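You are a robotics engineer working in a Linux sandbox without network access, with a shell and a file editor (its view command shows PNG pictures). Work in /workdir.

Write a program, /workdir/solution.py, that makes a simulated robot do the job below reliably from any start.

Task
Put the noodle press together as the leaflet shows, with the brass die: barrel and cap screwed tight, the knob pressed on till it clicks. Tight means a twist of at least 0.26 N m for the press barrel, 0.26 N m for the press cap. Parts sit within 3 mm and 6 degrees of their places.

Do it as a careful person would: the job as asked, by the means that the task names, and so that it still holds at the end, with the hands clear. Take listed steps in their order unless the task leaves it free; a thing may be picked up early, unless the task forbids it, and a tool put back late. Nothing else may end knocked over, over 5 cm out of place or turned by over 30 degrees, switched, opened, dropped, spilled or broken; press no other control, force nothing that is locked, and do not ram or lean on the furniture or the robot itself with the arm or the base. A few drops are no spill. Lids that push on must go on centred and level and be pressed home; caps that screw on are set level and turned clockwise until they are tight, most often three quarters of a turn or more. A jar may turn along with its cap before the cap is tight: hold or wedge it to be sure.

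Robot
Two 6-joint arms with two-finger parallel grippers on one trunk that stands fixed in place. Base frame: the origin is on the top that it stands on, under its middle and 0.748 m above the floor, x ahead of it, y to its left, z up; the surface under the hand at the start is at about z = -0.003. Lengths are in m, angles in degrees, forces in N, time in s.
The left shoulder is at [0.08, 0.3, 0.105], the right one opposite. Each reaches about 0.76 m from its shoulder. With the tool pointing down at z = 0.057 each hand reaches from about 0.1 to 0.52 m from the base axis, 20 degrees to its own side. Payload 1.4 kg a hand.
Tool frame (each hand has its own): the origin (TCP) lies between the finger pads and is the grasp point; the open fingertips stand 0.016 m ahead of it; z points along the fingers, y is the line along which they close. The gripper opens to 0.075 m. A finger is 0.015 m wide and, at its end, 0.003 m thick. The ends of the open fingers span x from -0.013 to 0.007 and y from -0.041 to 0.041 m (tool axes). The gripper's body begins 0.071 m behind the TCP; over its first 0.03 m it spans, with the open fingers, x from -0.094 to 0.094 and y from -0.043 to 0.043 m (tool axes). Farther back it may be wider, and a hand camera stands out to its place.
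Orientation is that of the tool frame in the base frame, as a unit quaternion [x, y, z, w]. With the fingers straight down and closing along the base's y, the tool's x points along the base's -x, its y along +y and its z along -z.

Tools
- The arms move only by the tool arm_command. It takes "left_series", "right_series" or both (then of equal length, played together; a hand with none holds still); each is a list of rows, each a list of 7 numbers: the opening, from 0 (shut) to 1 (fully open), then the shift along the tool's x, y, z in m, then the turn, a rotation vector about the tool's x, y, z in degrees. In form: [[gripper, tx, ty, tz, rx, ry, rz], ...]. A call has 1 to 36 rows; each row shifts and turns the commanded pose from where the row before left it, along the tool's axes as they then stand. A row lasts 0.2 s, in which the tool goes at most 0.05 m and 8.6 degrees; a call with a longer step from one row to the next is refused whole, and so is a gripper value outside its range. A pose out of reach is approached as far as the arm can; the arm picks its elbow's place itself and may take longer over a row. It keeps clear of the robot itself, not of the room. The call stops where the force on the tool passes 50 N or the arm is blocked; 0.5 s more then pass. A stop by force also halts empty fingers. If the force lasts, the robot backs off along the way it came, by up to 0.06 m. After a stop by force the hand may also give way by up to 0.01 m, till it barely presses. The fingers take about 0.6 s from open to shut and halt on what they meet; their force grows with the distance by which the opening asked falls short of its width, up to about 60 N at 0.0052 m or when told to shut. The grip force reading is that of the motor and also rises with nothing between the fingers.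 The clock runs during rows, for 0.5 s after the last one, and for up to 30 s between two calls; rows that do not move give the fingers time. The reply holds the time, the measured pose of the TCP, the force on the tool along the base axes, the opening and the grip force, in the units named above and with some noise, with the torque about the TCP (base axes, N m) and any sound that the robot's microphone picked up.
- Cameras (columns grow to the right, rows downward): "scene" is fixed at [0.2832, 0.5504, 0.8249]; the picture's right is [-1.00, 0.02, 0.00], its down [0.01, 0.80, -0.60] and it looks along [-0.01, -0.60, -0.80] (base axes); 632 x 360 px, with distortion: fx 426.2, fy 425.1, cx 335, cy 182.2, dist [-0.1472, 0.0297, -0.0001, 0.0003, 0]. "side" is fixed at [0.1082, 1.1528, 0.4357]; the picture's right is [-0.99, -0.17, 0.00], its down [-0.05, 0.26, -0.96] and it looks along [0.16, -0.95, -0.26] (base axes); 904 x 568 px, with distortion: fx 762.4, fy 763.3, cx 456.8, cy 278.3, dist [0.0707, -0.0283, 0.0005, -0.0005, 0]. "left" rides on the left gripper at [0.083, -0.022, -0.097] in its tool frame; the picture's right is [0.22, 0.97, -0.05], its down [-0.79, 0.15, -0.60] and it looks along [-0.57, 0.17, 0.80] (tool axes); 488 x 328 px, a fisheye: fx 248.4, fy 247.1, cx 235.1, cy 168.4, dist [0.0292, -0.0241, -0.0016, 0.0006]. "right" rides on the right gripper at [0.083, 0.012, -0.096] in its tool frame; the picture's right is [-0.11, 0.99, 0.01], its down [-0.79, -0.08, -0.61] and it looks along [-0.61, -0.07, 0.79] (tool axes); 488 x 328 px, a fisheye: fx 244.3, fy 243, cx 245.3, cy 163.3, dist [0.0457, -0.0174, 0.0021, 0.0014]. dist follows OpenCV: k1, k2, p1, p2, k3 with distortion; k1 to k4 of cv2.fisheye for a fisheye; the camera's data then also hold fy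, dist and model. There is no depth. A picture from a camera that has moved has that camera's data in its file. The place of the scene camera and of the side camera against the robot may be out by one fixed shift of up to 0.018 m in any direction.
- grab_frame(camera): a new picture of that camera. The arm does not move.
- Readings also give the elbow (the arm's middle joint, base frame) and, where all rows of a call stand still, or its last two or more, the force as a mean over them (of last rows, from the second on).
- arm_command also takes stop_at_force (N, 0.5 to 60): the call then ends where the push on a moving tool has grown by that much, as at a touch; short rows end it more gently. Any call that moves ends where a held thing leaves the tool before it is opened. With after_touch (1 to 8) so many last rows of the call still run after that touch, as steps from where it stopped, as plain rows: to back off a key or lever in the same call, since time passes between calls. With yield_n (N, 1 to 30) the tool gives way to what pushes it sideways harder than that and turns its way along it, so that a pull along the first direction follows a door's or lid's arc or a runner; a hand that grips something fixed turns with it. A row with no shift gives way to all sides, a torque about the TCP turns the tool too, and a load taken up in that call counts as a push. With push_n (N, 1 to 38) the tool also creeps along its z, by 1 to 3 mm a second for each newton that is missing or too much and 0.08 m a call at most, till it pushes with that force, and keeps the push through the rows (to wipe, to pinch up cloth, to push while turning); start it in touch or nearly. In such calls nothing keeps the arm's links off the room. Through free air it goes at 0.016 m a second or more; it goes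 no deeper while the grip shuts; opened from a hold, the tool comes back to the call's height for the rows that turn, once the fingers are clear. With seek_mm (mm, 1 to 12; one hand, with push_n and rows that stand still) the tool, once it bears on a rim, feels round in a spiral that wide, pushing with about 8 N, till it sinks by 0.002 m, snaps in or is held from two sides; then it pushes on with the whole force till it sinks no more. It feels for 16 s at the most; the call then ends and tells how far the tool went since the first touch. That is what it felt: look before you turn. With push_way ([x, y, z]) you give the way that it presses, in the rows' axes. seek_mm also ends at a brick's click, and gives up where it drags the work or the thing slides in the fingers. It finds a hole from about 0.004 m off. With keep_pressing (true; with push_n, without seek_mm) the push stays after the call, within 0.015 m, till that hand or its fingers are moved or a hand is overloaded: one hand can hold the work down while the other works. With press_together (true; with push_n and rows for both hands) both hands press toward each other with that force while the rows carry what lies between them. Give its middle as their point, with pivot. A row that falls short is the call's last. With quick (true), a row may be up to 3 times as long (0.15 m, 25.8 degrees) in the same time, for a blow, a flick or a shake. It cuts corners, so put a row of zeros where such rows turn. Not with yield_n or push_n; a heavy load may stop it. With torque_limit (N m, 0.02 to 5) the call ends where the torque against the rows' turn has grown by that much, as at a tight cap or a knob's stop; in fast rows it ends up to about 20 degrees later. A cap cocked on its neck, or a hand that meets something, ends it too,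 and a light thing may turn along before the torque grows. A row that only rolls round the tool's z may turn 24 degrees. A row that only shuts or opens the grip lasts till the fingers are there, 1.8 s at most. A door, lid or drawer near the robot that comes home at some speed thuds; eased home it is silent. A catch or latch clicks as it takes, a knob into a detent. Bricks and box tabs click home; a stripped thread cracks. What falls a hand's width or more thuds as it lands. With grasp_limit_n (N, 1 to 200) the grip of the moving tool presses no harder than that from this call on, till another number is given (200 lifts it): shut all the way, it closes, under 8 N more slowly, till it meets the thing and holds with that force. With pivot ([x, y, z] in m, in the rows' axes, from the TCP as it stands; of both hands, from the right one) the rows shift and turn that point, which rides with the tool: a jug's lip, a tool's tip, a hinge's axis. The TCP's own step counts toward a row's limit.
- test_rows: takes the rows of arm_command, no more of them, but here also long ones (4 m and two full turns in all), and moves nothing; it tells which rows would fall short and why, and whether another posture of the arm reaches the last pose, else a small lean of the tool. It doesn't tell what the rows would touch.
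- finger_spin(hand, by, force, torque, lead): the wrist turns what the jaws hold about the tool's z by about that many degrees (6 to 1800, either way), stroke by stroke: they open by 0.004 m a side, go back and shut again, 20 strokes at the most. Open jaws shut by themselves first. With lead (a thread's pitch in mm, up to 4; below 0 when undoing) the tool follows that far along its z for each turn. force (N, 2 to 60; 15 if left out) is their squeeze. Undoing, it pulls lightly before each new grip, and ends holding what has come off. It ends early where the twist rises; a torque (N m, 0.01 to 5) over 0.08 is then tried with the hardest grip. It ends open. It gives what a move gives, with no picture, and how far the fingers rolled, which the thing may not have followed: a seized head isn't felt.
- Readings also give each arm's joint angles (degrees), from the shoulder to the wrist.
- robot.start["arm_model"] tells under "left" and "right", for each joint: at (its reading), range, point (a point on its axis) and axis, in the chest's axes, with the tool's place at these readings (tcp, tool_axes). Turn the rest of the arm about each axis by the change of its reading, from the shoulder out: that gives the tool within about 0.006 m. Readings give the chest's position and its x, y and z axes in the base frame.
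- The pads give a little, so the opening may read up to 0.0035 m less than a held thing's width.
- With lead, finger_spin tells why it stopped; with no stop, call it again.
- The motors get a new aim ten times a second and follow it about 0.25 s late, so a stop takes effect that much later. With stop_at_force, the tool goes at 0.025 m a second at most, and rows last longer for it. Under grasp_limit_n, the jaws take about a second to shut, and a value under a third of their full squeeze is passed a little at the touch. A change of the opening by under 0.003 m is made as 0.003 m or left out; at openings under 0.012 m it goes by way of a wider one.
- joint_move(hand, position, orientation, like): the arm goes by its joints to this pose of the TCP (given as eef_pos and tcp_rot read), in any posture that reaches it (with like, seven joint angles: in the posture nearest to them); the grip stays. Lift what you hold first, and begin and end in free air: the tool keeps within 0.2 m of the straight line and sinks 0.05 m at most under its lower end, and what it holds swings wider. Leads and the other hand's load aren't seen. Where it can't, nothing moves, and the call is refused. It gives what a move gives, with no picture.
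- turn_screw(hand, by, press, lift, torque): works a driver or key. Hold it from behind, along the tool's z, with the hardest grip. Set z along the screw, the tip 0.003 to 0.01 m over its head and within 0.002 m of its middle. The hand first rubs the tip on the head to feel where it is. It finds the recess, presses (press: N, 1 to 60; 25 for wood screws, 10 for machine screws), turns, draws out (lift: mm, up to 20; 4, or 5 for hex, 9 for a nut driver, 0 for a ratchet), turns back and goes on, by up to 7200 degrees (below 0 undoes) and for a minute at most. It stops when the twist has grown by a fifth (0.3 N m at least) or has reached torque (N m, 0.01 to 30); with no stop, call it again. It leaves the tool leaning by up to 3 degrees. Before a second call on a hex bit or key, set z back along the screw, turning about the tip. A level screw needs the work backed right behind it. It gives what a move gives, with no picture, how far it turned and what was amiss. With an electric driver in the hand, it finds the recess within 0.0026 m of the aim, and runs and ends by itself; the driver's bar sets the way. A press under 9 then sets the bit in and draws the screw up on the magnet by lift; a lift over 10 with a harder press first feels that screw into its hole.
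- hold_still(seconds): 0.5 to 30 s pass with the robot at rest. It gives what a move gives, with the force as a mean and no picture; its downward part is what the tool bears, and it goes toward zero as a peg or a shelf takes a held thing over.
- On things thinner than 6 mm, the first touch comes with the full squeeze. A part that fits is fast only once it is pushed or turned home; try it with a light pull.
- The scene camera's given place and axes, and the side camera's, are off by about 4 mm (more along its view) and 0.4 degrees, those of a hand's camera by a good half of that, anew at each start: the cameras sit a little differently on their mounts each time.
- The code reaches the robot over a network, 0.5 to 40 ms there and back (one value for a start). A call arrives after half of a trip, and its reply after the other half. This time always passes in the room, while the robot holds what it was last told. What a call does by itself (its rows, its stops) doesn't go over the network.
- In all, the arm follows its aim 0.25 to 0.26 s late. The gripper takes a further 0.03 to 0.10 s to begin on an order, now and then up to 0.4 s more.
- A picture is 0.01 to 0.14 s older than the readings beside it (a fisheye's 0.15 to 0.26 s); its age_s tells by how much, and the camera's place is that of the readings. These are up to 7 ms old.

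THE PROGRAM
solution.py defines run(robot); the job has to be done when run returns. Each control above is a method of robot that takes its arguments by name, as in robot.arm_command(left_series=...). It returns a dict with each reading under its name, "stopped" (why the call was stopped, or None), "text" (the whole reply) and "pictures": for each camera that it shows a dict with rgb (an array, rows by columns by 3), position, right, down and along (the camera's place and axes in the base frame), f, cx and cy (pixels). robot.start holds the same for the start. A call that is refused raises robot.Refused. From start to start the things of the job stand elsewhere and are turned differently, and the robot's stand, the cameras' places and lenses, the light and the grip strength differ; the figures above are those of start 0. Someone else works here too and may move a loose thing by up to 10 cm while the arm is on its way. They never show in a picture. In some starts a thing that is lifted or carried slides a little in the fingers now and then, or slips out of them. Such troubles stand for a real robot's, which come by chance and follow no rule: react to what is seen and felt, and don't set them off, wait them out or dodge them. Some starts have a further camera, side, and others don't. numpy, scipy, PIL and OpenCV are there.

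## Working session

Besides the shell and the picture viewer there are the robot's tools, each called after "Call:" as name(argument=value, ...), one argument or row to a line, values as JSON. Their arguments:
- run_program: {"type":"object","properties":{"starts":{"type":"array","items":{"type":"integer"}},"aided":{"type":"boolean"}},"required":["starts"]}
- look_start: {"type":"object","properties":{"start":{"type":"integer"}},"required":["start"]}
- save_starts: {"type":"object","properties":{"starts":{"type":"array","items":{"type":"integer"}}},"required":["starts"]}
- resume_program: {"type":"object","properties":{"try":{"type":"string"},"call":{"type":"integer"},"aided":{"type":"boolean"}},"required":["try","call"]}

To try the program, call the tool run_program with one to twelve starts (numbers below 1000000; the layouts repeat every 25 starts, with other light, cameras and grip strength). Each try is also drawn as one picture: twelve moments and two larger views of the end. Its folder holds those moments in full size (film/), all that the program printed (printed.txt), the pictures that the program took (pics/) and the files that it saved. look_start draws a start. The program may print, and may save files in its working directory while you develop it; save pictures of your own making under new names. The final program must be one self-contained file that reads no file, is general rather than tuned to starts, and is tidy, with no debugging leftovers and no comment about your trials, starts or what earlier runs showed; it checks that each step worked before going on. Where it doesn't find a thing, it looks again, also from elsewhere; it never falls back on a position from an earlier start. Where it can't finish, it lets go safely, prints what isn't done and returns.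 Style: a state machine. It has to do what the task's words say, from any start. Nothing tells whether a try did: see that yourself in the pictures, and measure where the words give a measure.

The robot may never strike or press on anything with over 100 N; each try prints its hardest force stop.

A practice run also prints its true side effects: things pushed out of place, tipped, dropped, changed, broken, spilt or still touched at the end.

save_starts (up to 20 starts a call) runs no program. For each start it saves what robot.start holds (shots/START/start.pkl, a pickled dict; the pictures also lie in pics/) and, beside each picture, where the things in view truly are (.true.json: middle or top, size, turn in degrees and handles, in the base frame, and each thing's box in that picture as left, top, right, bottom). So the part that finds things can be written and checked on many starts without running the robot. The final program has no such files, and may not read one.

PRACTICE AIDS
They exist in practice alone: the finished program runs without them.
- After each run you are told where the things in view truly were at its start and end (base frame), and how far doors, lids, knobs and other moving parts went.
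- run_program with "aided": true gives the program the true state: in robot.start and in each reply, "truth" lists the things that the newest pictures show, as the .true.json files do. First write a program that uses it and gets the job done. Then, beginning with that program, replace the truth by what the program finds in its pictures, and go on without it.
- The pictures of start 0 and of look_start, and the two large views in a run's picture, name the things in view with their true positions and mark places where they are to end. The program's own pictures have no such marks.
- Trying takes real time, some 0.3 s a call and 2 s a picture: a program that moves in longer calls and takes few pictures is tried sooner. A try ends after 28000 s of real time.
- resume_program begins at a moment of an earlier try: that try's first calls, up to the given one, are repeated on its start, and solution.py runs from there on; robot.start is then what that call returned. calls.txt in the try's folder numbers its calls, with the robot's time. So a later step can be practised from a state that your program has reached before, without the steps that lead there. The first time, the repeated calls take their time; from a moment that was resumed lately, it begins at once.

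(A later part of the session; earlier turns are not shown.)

```bash
cd /workdir && cat src/p6_plan.py
```

```text
# ---------------------------------------------------------------------------------- planning

class Part:
    """How a part is held and where it goes, given in mm and degrees."""

    def __init__(self, width, holds, waists, leans, mouth, inside, rest, seat, guide="stand", firm_hold=None):
        self.width = width * MM                # between the fingers
        self.holds = np.array(holds) * MM      # heights of the fingertips over its foot, the best first
        self.waists = np.array(waists) * MM    # heights along its axis at which it can be pinched however it lies
        self.leans = np.array(leans) * DEG     # of the fingers, the best first
        self.firm_hold = firm_hold and firm_hold * MM    # the hold for fastening it, if it is fastened
        flat = holds[0] < 5
        self.pinch = np.array([-1, 0, 12 if flat else 4]) * MM                # where on the pads it sits
        self.depth = min(18 * MM - self.pinch[2], self.width / 2 + 3 * MM)    # of the fingertips under a waist
        self.safe_tilt = (28 if flat else 13) * DEG                           # from which it settles on its foot
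        self.guide = guide                     # what it goes into or over
        # Heights of its foot on the press:
        self.mouth = mouth * MM                # where it meets its guide
        self.inside = inside * MM              # from where on it can only go on to its place
        self.rest = rest * MM                  # where it rests by its own weight
        self.seat = seat * MM                  # where it is home

    def holding_pose(self, foot, hold, toward, lean):
        """The tool round the part, its fingertips that high over the ground under the part."""
        axes = leaning(toward, lean)
        return frame(foot - axes @ self.pinch * [1, 1, 0] + (hold - (FINGERTIPS @ axes[2]).min()) * UP, axes)


PARTS = {
    "die": Part(42.3, [1.5], [3.7], [12, 18, 24, 30, 36, 41], 96.7, 98.5, 92, 92),
    "barrel": Part(46.9, [35, 60], [49, 65], [20, 26, 32, 38, 44, 50], 99, 95, 92.3, 86.3, firm_hold=35),
    "piston": Part(9.1, [84, 70, 56], [88, 65, 104, 40], [36, 42, 48, 54], 180, 175, 100, 100, "barrel"),
    "cap": Part(55.4, [1.5], [6.5], [26, 30, 34, 38, 41], 228.5, 210, 175.7, 169.7, "piston", firm_hold=-2),
    "knob": Part(43.3, [13], [26], [32, 36, 40, 44, 47], 228.5, 221, 216, 215, "piston", firm_hold=13),
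}
RELAY_LEANS = np.array([-44, -38, -30, -20, -8, 8, 20, 32, 38, 43]) * DEG
UPRIGHT = 0.65             # the cosine of the tilt up to which a held part is set down on its foot
FINGERTIPS = np.array([(4, 0, 17.6), (-6.2, 0, 16.3)]) * MM
GRIPPER_BALLS = np.array([(-60, 25, -92, 33), (-60, -25, -92, 33), (-12, 25, -88, 28), (-12, -25, -88, 28),
                          (40, 0, -100, 22), (-44, 0, -140, 40), (-44, 0, -195, 48), (-44, 0, -245, 48)]) * MM
FINGER_BALLS = np.array([(-1, 2, 11, 6), (-8, 4, -8, 14), (-20, 12, -35, 26)]) * MM
STAND_CORNERS = np.array([(86, 10), (72, 80), (33, 83), (24, 90)]) * MM
# As the left hand meets them: the robot's middle, the foot of its own arm, and the other arm when parked.
ROBOT_POSTS = np.array([(0, 0, 0.05, 1), (0.06, 0.3, 0.06, 0.15), (0.06, -0.3, 0.08, 0.42), (0.02, -0.25, 0.08, 0.42)])


def facing(pose):
    """The heading of a tool whose closing line is about level."""
    return bearing(np.cross(pose[:3, 1], UP))


def stand_off(pose, share=1.0):
    """A pose clear of the part that this pose would hold, with the part in full view."""
    ahead = heading(facing(pose))
    back = 0.06 * np.clip(1 + 3 * pose[:3, 2] @ ahead, -1, 1)
    return shifted(pose, share * (0.05 * UP - back * ahead))


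@dataclass
class Grasp:
    hand: Hand
    part: Part
    foot: np.ndarray       # the ground under the part, as planned
    hold: float
    toward: float
    lean: float
    opening: float         # of the fingers as they come down
    cost: float
    waist: float = None    # as in Part

    def pose(self, foot):
        return self.part.holding_pose(foot, self.hold, self.toward, self.lean)


def stretch(hand, place):
    """The cost of working far out."""
    return max(0, hand.distance(place) - 0.48) / 0.02


def nearest(hands, place):
    return min(hands, key=lambda hand: hand.distance(place))


def cheapest(grasps):
    return min(grasps, key=lambda grasp: grasp.cost, default=None)


class Planner:
    """Finds poses and ways that the arms reach and that keep clear of the things."""

    def __init__(self, world):
        self.world = world
        self.missing = {}      # for a lost thing, the post that it is likely to be in
        self.bumps = []        # of the ground round the part that is to be taken
        self.shunned = []      # headings from which the fingers have missed that part

    def _posts(self, hand, but):
        """Upright cylinders round all that stands about (x, y, radius, top), but for as much of
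        one part as goes between the fingers."""
        world = self.world
        posts = [*ROBOT_POSTS * [1, np.sign(hand.arm.foot[1]), 1, 1], *self.missing.values()]
        posts += [(x, y, 3 * MM, world.table + TRAY_RIM) for x, y, _ in self.bumps]
        for name in world.standing():
            pose, slim = world.pose(name), PARTS[name].width / 2 + 8 * MM if name == but else 0
            corners = STAND_CORNERS if name == "stand" else SHAPES[name].corners
            for radius, height in corners[corners[:, 0] > slim] * world.size:
                x, y, z = transform(pose, height * UP)
                posts.append((x, y, radius, z + radius * norm(pose[:2, 2])))
        return np.array(posts)

    def clearance(self, hand, poses, but=None, gap=None):
        """The least distance that a hand, with what it holds, keeps from things in these poses."""
        fingers = FINGER_BALLS + [0, (gap or hand.gap) / 2, 0, 0]
        body = [*GRIPPER_BALLS, (*self.world.mount(hand.side)[:3, 3], 24 * MM)]
        balls = [*body, *fingers, *(fingers * [1, -1, 1, 1])]
        for name in self.world.carried_by(hand.side):
            balls += [(*transform(self.world.place(name), height * UP), SHAPES[name].radius)
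                      for height in np.arange(12 * MM, SHAPES[name].height + 6 * MM, 35 * MM)]
        balls, posts = np.array(balls), self._posts(hand, but)
        centres = np.array([transform(pose, balls[:, :3]) for pose in poses])[:, :, None]
        beside = norm(centres[..., :2] - posts[:, :2], axis=-1) - posts[:, 2]
        above = centres[..., 2] - posts[:, 3]
        from_posts = np.hypot(np.maximum(beside, 0), np.maximum(above, 0)) - balls[:, 3:]
        from_table = centres[:, :len(body), 0, 2] - balls[:len(body), 3] - self.world.table - TRAY_FLOOR
        return min(from_posts.min(), 2 * from_table.min())

    @staticmethod
    def raised(hand, pose, height=0.0):
        """The nearest pose within reach at that height or more: drawn in, leaning more outward,
        or else turned toward the wrist's easiest posture."""
        ahead = hand.bearing(pose[:3, 3])
        inward = -heading(ahead)
        pose = shifted(pose, max(0, height - pose[2, 3]) * UP)
        changes = sorted(product((0, 3, 6, 10, 15, -3, -6, -10), (0, 8, 16, 24, 32)), key=lambda c: 3 * abs(c[0]) + c[1])
        steps = [np.r_[0.01 * back * inward, np.cross(UP, inward) * lean * DEG] for back, lean in changes]
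        easing = difference(frame(pose[:3, 3], leaning(ahead, 40 * DEG)), pose)
        others = (moved(pose, step) for step in [*steps[:9], *np.outer(np.linspace(0.1, 1, 10), easing), *steps[9:]])
        return next(filter(hand.reaches, others), pose)

    def route(self, hand, goal):
        """Poses that lead to the goal over whatever stands between."""
        start, routes = hand.pose, []
        wanted = min(0.035, self.clearance(hand, [start, goal]) - 2 * MM)
        lowest = max(start[2, 3], goal[2, 3])
        for height in [lowest, *np.arange(lowest + 0.03, 0.36, 0.03)]:
            stops = [start, self.raised(hand, start, height), self.raised(hand, goal, height), goal]
            across = self.clearance(hand, hand.line(*stops[1:3], 0.015))
            ends = self.clearance(hand, hand.line(*stops[:2], 0.015) + hand.line(*stops[2:], 0.015))
            routes.append((min(across - 0.035, ends - wanted, 0), stops[1:]))
            if routes[-1][0] == 0:
                break
        return max(routes, key=lambda route: round(route[0], 3))[1]

    def vantage(self, hand, place, toward, lean):
        """The lowest clear pose over a place from which a hand overlooks the table; or None."""
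        for height in np.arange(0.2, 0.36, 0.03):
            pose = self.raised(hand, frame(place * [1, 1, 0], leaning(toward, lean)), height)
            if hand.reaches(pose) and self.clearance(hand, [pose]) > 0.02:
                return pose
        return None

    def on_press(self, height):
        return self.world.position("stand") + height * self.world.size * UP

    def grasp(self, hand, name, foot, hold, lean, best=None, leeway=90):
        """The best grasp of a part at a place with this hold and lean; or None.  It heads away
        from the arm's foot, or as given by best, or up to leeway degrees aside of that."""
        part, grasps = PARTS[name], []
        opening = part.width * self.world.size + 0.012 if hold < TRAY_RIM else Hand.OPEN
        for swing in sorted(np.arange(-leeway, leeway + 1, 15) * DEG, key=abs):
            toward = swing + (hand.bearing(foot) if best is None else best)
            pose = part.holding_pose(foot, hold, toward, lean)
            poses = [pose, shifted(pose, 0.03 * UP), stand_off(pose)]
            room = self.clearance(hand, poses, but=name, gap=opening)
            if room > 0 and all(hand.reaches(p, 4 * DEG) for p in poses):
                cramped = max(0, 0.02 - room) / 0.004
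                cramped += 5 * sum(abs(wrapped(toward - other)) < 25 * DEG for other in self.shunned)
                cost = cramped + 3 * abs(swing) / (leeway * DEG) + stretch(hand, foot)
                grasps.append(Grasp(hand, part, foot, hold, toward, lean, opening, cost))
                if not cramped:
                    break
        return cheapest(grasps)

    def delivers(self, hand, part, hold, lean):
        """Whether a hand that holds a part so can bring it over its place on the press."""
        foot = self.on_press(part.mouth + 0.015)
        return hand.reaches(part.holding_pose(foot, hold, hand.bearing(foot), lean - 2 * DEG), 4 * DEG)

    def fallen(self, name):
        return name in self.world.carried_by("table") and tilt_of(self.world.pose(name)) > 6 * DEG

    def grasp_for_press(self, hands, name):
        """The best grasp with which a part goes straight to the press; or None."""
        part, grasps = PARTS[name], []
        for hand, (i, hold), (j, lean) in product(hands, enumerate(part.holds), enumerate(part.leans)):
            if not self.fallen(name) and self.delivers(hand, part, hold, lean):
                grasp = self.grasp(hand, name, self.world.footing(name), hold, lean)
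                if grasp:
                    grasps.append(replace(grasp, cost=grasp.cost + 2.5 * i + j + stretch(hand, self.on_press(0))))
        return cheapest(grasps)

    def grasp_on_press(self, hand, name):
        """The grasp with which a hand works on a part that is on the press."""
        part, foot = PARTS[name], self.world.position(name)
        lean = next((lean for lean in part.leans if self.delivers(hand, part, part.holds[0], lean)), part.leans[-1])
        return Grasp(hand, part, foot, part.firm_hold or part.holds[0], hand.bearing(foot), lean, Hand.OPEN, 0.0)

    def _hold_at(self, name, axis, waist):
        """The hold that pinches a part at a waist while its axis points that way."""
        height = self.world.size * (waist * axis - SHAPES[name].ground(axis, waist))[2]
        return max(1.5 * MM, height - PARTS[name].depth)

    def _takes(self, hands, name):
        """Grasps that close across a part's axis, the best first, each with the part's tilt ahead."""
        pose, takes = self.world.pose(name), []
        axis, signs = pose[:3, 2], (1, -1) if self.fallen(name) else (0,)
        for hand, (i, waist), sign, lean in product(hands, enumerate(PARTS[name].waists), signs, RELAY_LEANS):
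            across = (bearing(sign * axis), 30) if norm(sign * axis[:2]) > 0.1 else ()
            foot = self.world.footing(name, waist)
            take = self.grasp(hand, name, foot, self._hold_at(name, axis, waist), lean, *across)
            if take:
                cost = take.cost + i + abs(lean - 20 * DEG) / (30 * DEG)
                takes.append((replace(take, waist=waist, cost=cost), sign * tilt_of(pose)))
        return sorted(takes, key=lambda pair: pair[0].cost)

    def _leave(self, hands, name, take, turn, spots):
        """The grasp that leaves a part on one of the spots, turned about the closing line; or None.
        A part that still lies is left crosswise to the nearest arm, whose wrist can then tip it up."""
        world, before = self.world, self.world.saved()
        place = inverse(take.pose(take.foot)) @ world.pose(name)
        axis = leaning(0, take.lean + turn) @ place[:3, 2]
        hold, leave = self._hold_at(name, axis, take.waist), None
        world.put(name, take.hand.side, place, np.zeros(6))
        for spot in spots:
            ahead = nearest(hands, spot).bearing(spot)
            ways = [()] if axis[2] > UPRIGHT else [(ahead + 90 * DEG, 15), (ahead - 90 * DEG, 15)]
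            leaves = (self.grasp(take.hand, name, spot, hold, take.lean + turn, *way) for way in ways)
            leave = leave or cheapest(filter(None, leaves))
        world.restore(before)
        return leave

    def relay(self, hands, name, spots):
        """Grasps for taking a part and for leaving it on one of the spots; or None.  A fallen part
        is turned up as far as a wrist can, and another is brought to the hand nearest to the press."""
        foot, taker = self.world.footing(name), nearest(hands, self.on_press(0))
        spots = [spot for spot in spots if norm(spot - foot) > 0.04]
        if self.fallen(name):
            spots.sort(key=lambda spot: abs(nearest(hands, spot).distance(spot) - 0.3))
        else:
            spots = [spot for spot in spots if taker.distance(spot) < max(0.5, taker.distance(foot) - 0.03)]
            spots.sort(key=lambda spot: abs(taker.distance(spot) - 0.38))
        spots = [spots[int(share ** 2 * len(spots))] for share in np.arange(0, 1, 0.08) if spots]
        best, least = None, np.inf
        for take, tilt in self._takes(hands, name) if spots else []:
            most, spare = (96 * DEG, 8 * DEG) if abs(tilt) > 120 * DEG else (abs(tilt), PARTS[name].safe_tilt)
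            for turn, cost in ((most, 0), (most - spare / 2, 1), (most - spare, 3), (0, 15)):
                turn, cost = np.sign(tilt) * max(turn, 0), cost + take.cost
                if cost < least and abs(take.lean + turn) < 80 * DEG:
                    leave = self._leave(hands, name, take, turn, spots)
                    if leave and cost + leave.cost < least:
                        best, least = (take, leave), cost + leave.cost
        return best
```

```bash
cd /workdir && cat src/p7_job.py
```

```text
# ----------------------------------------------------------------------------------- the job

class State(Enum):
    SURVEY = auto()        # look over the table and find everything
    CHOOSE = auto()        # decide what is needed next
    SEARCH = auto()        # look for a thing that is missing
    PLAN = auto()          # look at the part from above and choose a grasp
    TAKE = auto()
    SET_DOWN = auto()      # put it on a tray again, upright or nearer to that
    CARRY = auto()         # bring it to the press
    INSERT = auto()
    RELEASE = auto()
    CHECK = auto()         # see how the part sits on the press
    SCREW = auto()         # the barrel or the cap, till it is tight
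    PRESS = auto()         # the knob, till it clicks
    FINISH = auto()
    END = auto()


# Where a hand looks from: heading from its arm's foot (degrees, outward), distance, lean (degrees).
PARK = (55, 0.2, 18)
SWEEPS = ([(0, 0.28, 16), (-25, 0.36, 22), (-45, 0.27, 15), (-60, 0.16, 18), (-20, 0.16, 18), (20, 0.16, 18), PARK],
          [(-15, 0.24, 15), (-40, 0.4, 24), (-62, 0.25, 16), (-40, 0.12, 20), (0, 0.12, 20), (80, 0.2, 18), PARK])
PECKS = np.array([(0, 0), (-1.5, 0), (1.5, 0), (-3, 0), (3, 0), (0, 1.5), (0, -1.5)]) * MM    # ahead, aside
SLIDE_DOUBT = np.r_[4 * MM, 0.5 * MM, 4 * MM, 1.5 * DEG, 7 * DEG, 1.5 * DEG]    # of a part in the fingers
NUDGE_DOUBT = np.r_[8 * MM, 8 * MM, 0, 0, 0, 12 * DEG]                          # of a thing on the table
STUCK_DOUBT = np.r_[2 * MM, 2 * MM, 10 * MM, 5 * DEG, 5 * DEG, 0]               # of a part short of its seat
SEATED_DOUBT = np.r_[0.5 * MM, 0.5 * MM, 2 * MM, 0.4 * DEG, 0.4 * DEG, 0]
SNUG_TWIST, TIGHT_TWIST = 0.22, 0.52     # N m as read, which takes in some 0.1 of the joints' friction
RELAY_COST = 4.5
MOST_TROUBLES = 10                       # with one part


class Job:
    """The state machine.  Each state is a method that returns the next one or raises Trouble,
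    after which CHOOSE decides afresh from what the hand holds and what is known."""

    def __init__(self, robot):
        self.robot, start = robot, robot.start
        arms = {side: Arm(start["arm_model"][side], np.array(start["chest position"])) for side in SIDES}
        self.world = World({side: inverse(arms[side].tool) @ camera_frame(start["pictures"][side]) for side in SIDES})
        self.hands = [Hand(robot, side, arms[side], self.world) for side in SIDES]
        self.planner = Planner(self.world)
        self.hand = self.hands[0]      # the one at work
        self.todo = list(PARTS)
        self.fastened = set()
        self.troubles = 0
        self.grasp = None              # with which the part is taken
        self.leave = None              # with which it can be set down
        self.grounds = []              # round the part, where it first stood and where it is now
        self.onward = None             # the state that deals with it while it is held

    @property
    def name(self):
        """The part whose turn it is."""
        return self.todo[0]

    @property
    def part(self):
        return PARTS[self.name]

    def run(self):
        state = State.SURVEY
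        while state is not State.END:
            try:
                state = getattr(self, state.name.lower())()
            except (Trouble, self.robot.Refused) as trouble:
                print(f"{state.name}: {trouble}")
                if isinstance(trouble, Lost):
                    self.forget(trouble.name)
                elif self.onward is State.CARRY:
                    self.onward = State.SET_DOWN
                self.troubles += 1
                state = State.CHOOSE if self.troubles < MOST_TROUBLES + 4 else State.END
        print(f"Not done: {', '.join(self.todo)}." if self.todo else "The press is together.")

    # Looking

    def forget(self, name):
        riders = self.world.carried_by("stand") if name == "stand" else []
        top = max([SHAPES[name].height] + [PARTS[rider].rest + SHAPES[rider].height for rider in riders])
        x, y, _ = transform(self.world.pose(name, self.hand.posture), UP * SHAPES[name].height / 2)
        self.planner.missing[name] = (x, y, 0.12, self.world.table + top * self.world.size)
        self.planner.shunned.clear()
        del self.world.things[name]

    def look(self):
        """A picture, with the fingers or what they hold fitted to it."""
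        world, view = self.world, self.hand.look()
        if self.hand.gap > 0.072:
            world.fit(view, ["fingers"])
        for name in world.carried_by(self.hand.side):
            slides = np.outer([0.012, 0.024, 0.036], -UP @ self.hand.pose[:3, :3])
            seen = world.track(view, [name], SLIDE_DOUBT, slides) >= PLAINLY
            slid = norm(world.value(name)[:3]) > 0.01 or norm(world.value(name)[3:]) > 12 * DEG
            if self.onward is State.CARRY and (slid or not seen):
                raise Trouble(f"the {name} has slid in the fingers")
        return view

    def look_at(self, name):
        """Makes sure where a thing is.  The press is fitted as a whole, or else without its newest part."""
        view, choices = self.look(), [[name]]
        press = ["stand"] + self.world.carried_by("stand")
        if name in press:
            choices = [press, [other for other in press if other != self.name]]
        if all(self.world.track(view, names, NUDGE_DOUBT) < PLAINLY for names in choices):
            raise Lost(choices[0][0])
        return view

    def look_round(self):
        """Makes sure where the part is, and that its neighbours have stayed where they were."""
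        world, view = self.world, self.look_at(self.name)
        for other in world.carried_by("table") if self.troubles < MOST_TROUBLES / 2 else []:
            if (other in self.todo[1:] and norm(world.position(other) - world.position(self.name)) < 0.22
                    and world.outline(view, [other]).share > 0.7 and world.track(view, [other], NUDGE_DOUBT) < 0.35):
                raise Lost(other)
        return view

    def go(self, pose, **options):
        self.hand.move(*self.planner.route(self.hand, self.planner.raised(self.hand, pose)), rest=2, **options)
        self.hand.catch_up()

    def post(self, outward, distance, lean):
        toward = outward * DEG * np.sign(self.hand.arm.foot[1])
        return self.planner.vantage(self.hand, self.hand.arm.foot + distance * heading(toward), toward, lean * DEG)

    def vantages(self, place):
        """Poses from which the hand looks down at a place from several sides."""
        back = np.clip(self.hand.distance(place) - 0.14, 0, 0.1)
        poses = [self.planner.vantage(self.hand, place - back * heading(toward), toward, 16 * DEG)
                 for toward in self.hand.bearing(place) + np.array([0, 35, -35]) * DEG]
        return [pose for pose in poses if pose is not None]

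    def park(self):
        pose = self.post(*PARK)
        if pose is None:
            raise Trouble(f"the {self.hand.side} hand has no room to stand aside")
        self.go(pose)

    def use(self, hand):
        """Only one hand at a time is over the work."""
        if hand is not self.hand:
            self.park()
            self.hand = hand

    def views_from(self, poses, **options):
        views = []
        for pose in poses:
            if pose is not None:
                self.go(pose, **options)
                views.append(self.look())
        return views

    def views_of(self, place):
        if self.hand.distance(place) > 0.55:
            self.use(nearest(self.hands, place))
        return self.views_from(self.vantages(place))

    def sweep(self, posts):
        views = []
        for hand in sorted(self.hands, key=lambda hand: hand is not self.hand):
            self.use(hand)
            views += self.views_from([self.post(*post) for post in posts])
        return views

    # Handling

    def over(self, height, swing=0.0, offset=(0, 0), guide=None):
        """The tool's pose that has the held part upright at a height on the press, in line with its guide."""
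        foot, guide = self.planner.on_press(height), guide or self.part.guide
        foot[:2] = transform(self.world.pose(guide), UP * SHAPES[guide].height)[:2]
        toward = self.hand.bearing(foot) + swing
        place, axes = self.world.place(self.name), leaning(toward, self.grasp.lean)
        axes = rotation(turn_between(axes @ place[:3, 2], UP)) @ axes
        return frame(foot + rotation(UP * toward) @ [*offset, 0] - axes @ place[:3, 3], axes)

    def landing(self):
        """The tool's pose that has the held part on its spot; upright, if it is nearly so."""
        leave, place = self.leave, self.world.place(self.name)
        planned = leave.pose(leave.foot)
        axis = (planned @ place)[:3, 2]
        for share in (1, 0.7, 0.4, 0) if axis[2] > UPRIGHT else (0,):
            pose = turned_about(planned, planned[:3, 3], share * turn_between(axis, UP))
            held = pose @ place
            ground = held[:3, 3] + self.world.size * SHAPES[self.name].ground(held[:3, 2], 0)
            pose = shifted(pose, (leave.foot - ground) * UP)
            if self.hand.reaches(shifted(pose, 0.02 * UP)) and self.planner.clearance(self.hand, [pose]) > 0:
                break
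        return pose

    def held_foot(self):
        return self.world.place(self.name)[:3, 3]

    def height(self):
        """Of the part's foot on the press, as in PARTS."""
        return (self.world.pose(self.name, self.hand.posture)[2, 3] - self.world.table) / self.world.size

    def after_touch(self):
        """A touch may have shifted the press, and the part in the fingers."""
        self.world.loosen("stand", NUDGE_DOUBT / 4)
        for name in self.world.carried_by(self.hand.side):
            self.world.loosen(name, SLIDE_DOUBT / 6)

    def close(self, force):
        self.hand.grip(0, force)
        if abs(self.hand.gap - self.part.width * self.world.size) > 2.5 * MM:
            raise Trouble(f"the fingers have missed the {self.name}")

    def let_go(self, opening):
        """Stops pressing before the fingers open, or they would drag the work along."""
        self.hand.follow([self.hand.pose] * 3)
        if opening > self.hand.gap + 0.02:
            self.hand.grip(self.hand.gap + 0.012)
        self.hand.grip(opening)

    def step_back(self):
        hand = self.hand
        away = self.planner.raised(hand, stand_off(shifted(hand.pose, -0.015 * UP)))
        hand.move(shifted(hand.pose, 0.012 * UP), away, step=0.015)
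        hand.grip(Hand.OPEN)

    def twist(self, axis):
        """The torque against a clockwise turn about an upright axis through this point."""
        return (self.hand.moment + np.cross(self.hand.position - axis, self.hand.force))[2]

    def around(self, swing, lift=0.0):
        """The tool round the part on the press, swung about its axis."""
        foot = self.world.position(self.name)
        return replace(self.grasp, toward=self.hand.bearing(foot) + swing).pose(foot + lift * UP)

    def grip_on_press(self, swing, force):
        now = wrapped(facing(self.hand.pose) - facing(self.around(0)))
        self.hand.move(*[self.around(angle, 0.012) for angle in np.linspace(now, swing, 8)], rest=2)
        self.look_at(self.name)
        self.hand.settle(self.around(swing))
        self.close(force)

    def stroke(self, widest, step, push, most):
        """Swings back, grips the part and turns it clockwise, at most till the twist is that much;
        returns the twist.  The push holds the stand fast on the table."""
        hand = self.hand
        swings = [swing for swing in np.arange(-widest, widest + DEG, 5 * DEG)
                  if all(hand.reaches(self.around(swing, lift), 5 * DEG) for lift in (0, 0.016))]
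        if len(swings) < 4:
            raise Trouble(f"the hand has no room to turn the {self.name}")
        self.grip_on_press(swings[-1], 35 + push)
        span = swings[-1] - swings[0]
        start, axis, load = hand.goal, self.world.position(self.name), np.r_[-push * UP, 0, 0, 0]
        self.after_touch()
        self.world.loosen(self.name, SEATED_DOUBT / 3)
        hand.follow([start] * 3, load=load)
        for angle in np.linspace(0, span, round(span / step) + 1)[1:]:
            hand.move(turned_about(start, axis, -angle * UP), load=load, rest=0)
            twist = self.twist(axis)
            if twist > most - 0.04:
                hand.follow([hand.goal], load=load, rest=3)
                twist = (twist + self.twist(axis)) / 2
                if twist > most:
                    break
        self.let_go(Hand.OPEN)
        return twist

    # The states

    def survey(self):
        for hand in self.hands:
            toward = hand.bearing(hand.position)
            hand.move(frame(hand.arm.foot + 0.3 * heading(toward) + 0.2 * UP, leaning(toward, 16 * DEG)))
        views = self.sweep(SWEEPS[0])
        for name in ("stand", "barrel", "piston", "cap", "knob", "die"):
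            find(self.world, views, name)
        return State.CHOOSE

    def choose(self):
        world = self.world
        holding = any(world.carried_by(side) for side in SIDES)
        if holding:
            self.use(self.grasp.hand)
            if self.onward is not State.CARRY:
                return self.onward
        elif self.hand.opening < Hand.OPEN:
            self.let_go(self.grasp.opening)
            self.step_back()
        if not self.todo or self.troubles >= MOST_TROUBLES:
            return State.SET_DOWN if holding else State.FINISH
        if self.planner.missing or "stand" not in world.things or self.name not in world.things:
            return State.SEARCH
        if holding:
            return State.CARRY
        return State.CHECK if self.name in world.carried_by("stand") else State.PLAN

    def search(self):
        """Looks where the thing was, then all over the table, then round each of the other things."""
        world, missing = self.world, self.planner.missing
        name = next(name for name in ("stand", *missing, self.name) if name not in world.things)
        near = np.r_[missing[name][:2], 0] if name in missing else None
        found = near is not None and find(world, self.views_of(near), name, near)
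        if not found and name in ("stand", self.name):
            views = chain(map(self.sweep, SWEEPS), map(self.views_of, map(world.position, world.carried_by("table"))))
            found = any(find(world, some, name, near) for some in views)
            if not found:
                self.troubles += MOST_TROUBLES // 2
                if near is None or name == "stand" or norm((near - world.position("stand"))[:2]) > 0.03:
                    raise Trouble(f"the {name} is nowhere to be seen")
                world.put(name, "stand", frame(UP * self.part.rest), SEATED_DOUBT)
        missing.pop(name, None)
        if found and near is not None and norm((world.footing(name) - near)[:2]) > 0.11:
            raise Lost(name, "has strayed far and needs a closer look")
        return State.CHOOSE

    def plan(self):
        """A part that has fallen over, or is awkward to take to the press, is first set down anew."""
        world, planner, name = self.world, self.planner, self.name
        for other in world.carried_by("table"):
            world.loosen(other, NUDGE_DOUBT / 8)
        likely = planner.grasp_for_press(self.hands, name)
        self.use(likely.hand if likely and likely.cost < RELAY_COST else nearest(self.hands, world.footing(name)))
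        poses = self.vantages(world.footing(name))
        if poses:
            self.go(poses[int(self.troubles) % len(poses)])
        self.grounds[1:] = [Ground(world, self.look_round(), world.footing(name))]
        grounds = self.grounds if planner.fallen(name) else self.grounds[-1:]
        planner.bumps = [bump for ground in grounds for bump in ground.bumps() if self.troubles < MOST_TROUBLES / 2]
        grasp, relay = planner.grasp_for_press(self.hands, name), None
        saving = grasp.cost - RELAY_COST * (1 + self.troubles / 3) if grasp else np.inf
        if saving > 0:
            relay = planner.relay(self.hands, name, [spot for ground in grounds for spot in ground.bare_spots(0.04)])
        if relay and relay[0].cost < saving:
            self.grasp, self.leave, self.onward = *relay, State.SET_DOWN
        elif grasp:
            self.grasp, self.onward = grasp, State.CARRY
            self.leave = grasp if name in world.carried_by("table") else self.leave
        else:
            raise Trouble(f"no hand gets at the {name}")
        return State.TAKE

    def take(self):
        world, name, grasp, hand = self.world, self.name, self.grasp, self.grasp.hand

        def aim():
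            return grasp.pose(world.footing(name, grasp.waist))

        self.use(hand)
        self.planner.shunned.append(grasp.toward)
        self.go(stand_off(aim()))
        self.look_round()
        hand.move(stand_off(aim(), 0.6), step=0.015, rest=2)
        self.look_round()
        hand.grip(grasp.opening)
        hand.settle(shifted(aim(), 0.011 * UP))
        self.look_round()
        if hand.lower(aim(), step=1.6 * MM) and hand.position[2] > aim()[2, 3] + 4 * MM:
            raise Trouble(f"the fingers meet something beside the {name}")
        self.close(30)
        self.planner.shunned.clear()
        place = inverse(hand.pose) @ world.pose(name)
        axes, waist = rotation([0, np.arctan2(place[0, 2], place[2, 2]), 0]), (grasp.waist or 0) * UP
        world.put(name, hand.side, frame(transform(place, waist) * [1, 0, 1] - axes @ waist, axes), SLIDE_DOUBT / 3)
        hand.move(shifted(hand.pose, 0.025 * UP), step=0.01, rest=2)
        self.look()
        return State.CHOOSE

    def set_down(self):
        """A part is turned high up.  The last of the way is by touch, as it may hang lower than it
        seems.  Unless it is left on its foot, it has to be looked for."""
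        world, hand, name, spot = self.world, self.hand, self.name, self.leave.foot
        if norm(difference(self.landing(), hand.pose)[3:]) > 75 * DEG:
            self.views_from([self.planner.vantage(hand, spot, hand.bearing(spot), 20 * DEG)], step=0.02)
        if norm(difference(shifted(self.landing(), 0.025 * UP), hand.pose) * np.repeat([1, 0.2], 3)) > 0.04:
            self.views_from([shifted(self.landing(), 0.05 * UP)], step=0.015)
            hand.settle(shifted(self.landing(), 0.02 * UP), self.held_foot())
        hand.lower(shifted(self.landing(), -0.01 * UP), self.held_foot(), step=2 * MM)
        pose = world.pose(name, hand.posture)
        if tilt_of(pose) < 6 * DEG:
            world.put(name, "table", frame([*pose[:2, 3], spot[2] - world.table]), [3 * MM, 3 * MM, 0.3 * MM, 0, 0, 0])
        else:
            self.forget(name)
        self.let_go(self.leave.opening)
        self.step_back()
        self.troubles += 0.5
        return State.CHOOSE

    def carry(self):
        """Ends with looks from two sides, as one picture tells distance poorly.
        The piston hangs so low that the press shows only from some way back."""
        def short_of_press(back, swing):
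            pose = self.over(self.part.mouth + 0.018, swing)
            return shifted(pose, -back * heading(facing(pose)))

        back = 0.1 if self.name == "piston" else 0
        self.go(shifted(short_of_press(max(back, 0.07), 0), 4 * MM * UP), step=0.02)
        self.look_at("stand")
        for swing in (-35 * DEG, 35 * DEG):
            poses = (short_of_press(back, share * swing) for share in (1, 0.6))
            for pose in [pose for pose in poses if self.hand.reaches(pose)][:1]:
                self.hand.move(pose, step=0.02, rest=2)
                self.look_at("stand")
        return State.INSERT

    def insert(self):
        """Where the part meets a rim it is lifted and tried again a little to one side."""
        hand, part = self.hand, self.part
        for offset in PECKS:
            hand.settle(self.over(part.mouth + 6 * MM, offset=offset), self.held_foot())
            self.look_at("stand")
            touched = hand.lower(self.over(part.inside - 0.012, offset=offset), self.held_foot())
            self.after_touch()
            if self.height() < part.inside:
                break
        else:
            raise Trouble(f"the {self.name} does not go on")
        self.onward = State.RELEASE
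        if not touched or self.height() > part.rest + 0.01:
            bottom = self.over(part.rest - 6 * MM, offset=offset, guide="stand")
            hand.lower(bottom, self.held_foot(), step=3 * MM, give=6 * MM)
        return State.RELEASE

    def release(self):
        self.world.put(self.name, "stand", frame(UP * self.part.rest), SEATED_DOUBT)
        self.after_touch()
        self.let_go(Hand.OPEN)
        self.step_back()
        return State.CHECK

    def check(self):
        """What looks amiss is looked at from two more sides before it counts."""
        world, name, part = self.world, self.name, self.part
        self.use(nearest(self.hands, world.position(name)))
        self.grasp = self.planner.grasp_on_press(self.hand, name)
        before = world.saved()
        for swing in np.array([0, 30, -30]) * DEG:
            world.restore(before)
            if swing or norm(self.hand.position - world.position(name)) > 0.18:
                self.go(stand_off(self.around(swing)))
            seen = world.track(self.look_at(name), [name], STUCK_DOUBT) > 0.4
            resting = world.pose(name)[2, 2] > np.cos(3.5 * DEG) and self.height() < part.rest + 3 * MM
            if seen and resting:
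                break
        if name == "knob" and any(hand.clicked for hand in self.hands):
            self.fastened.add(name)
        if name not in self.fastened:
            if not seen:
                raise Lost(name, "is not on the press")
            if not resting:
                print(f"CHECK: the {name} sits askew and is put on anew")
                self.troubles += 1
                return State.PLAN
            if part.firm_hold:
                return State.PRESS if name == "knob" else State.SCREW
        elif self.height() > part.seat + 3 * MM:
            self.fastened.remove(name)
            raise Trouble(f"the {name} is fast short of its seat")
        world.loosen("piston", SEATED_DOUBT / 2)
        self.todo.pop(0)
        self.troubles, self.grounds = 0, []
        for hand in self.hands:
            hand.clicked = False
        return State.CHOOSE

    def screw(self):
        """Long strokes run the thread down; a slow one with a fresh grip makes it tight.
        If the stand turns along before that, the next stroke pushes harder."""
        twist, push = 0.0, 28
        for _ in range(24):
            if twist < SNUG_TWIST:
                twist = self.stroke(60 * DEG, 12 * DEG, 12, SNUG_TWIST)
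                continue
            twist = self.stroke(15 * DEG, 3 * DEG, push, TIGHT_TWIST)
            if twist > TIGHT_TWIST - 0.06:
                self.fastened.add(self.name)
                break
            push = min(push + 6, 40)
        self.step_back()
        if self.name not in self.fastened:
            raise Trouble(f"the {self.name} does not get tight")
        return State.CHECK

    def press(self):
        """Pushes a little ahead, too: that spares the wrist."""
        hand = self.hand
        self.grip_on_press(0, 60)
        self.after_touch()
        pose, way = hand.pose, 0.1 * heading(facing(hand.pose)) - UP
        for force in range(10, 65, 5):
            hand.follow([pose] * 2, load=np.r_[force * way, 0, 0, 0], rest=2)
            if hand.clicked or hand.force[2] > 42:
                break
        hand.follow([pose] * 4)
        self.let_go(Hand.OPEN)
        self.step_back()
        if not hand.clicked:
            self.troubles += 2
            raise Trouble("the knob does not click")
        return State.CHECK

    def finish(self):
        self.park()
        return State.END


def run(robot):
    Job(robot).run()
```

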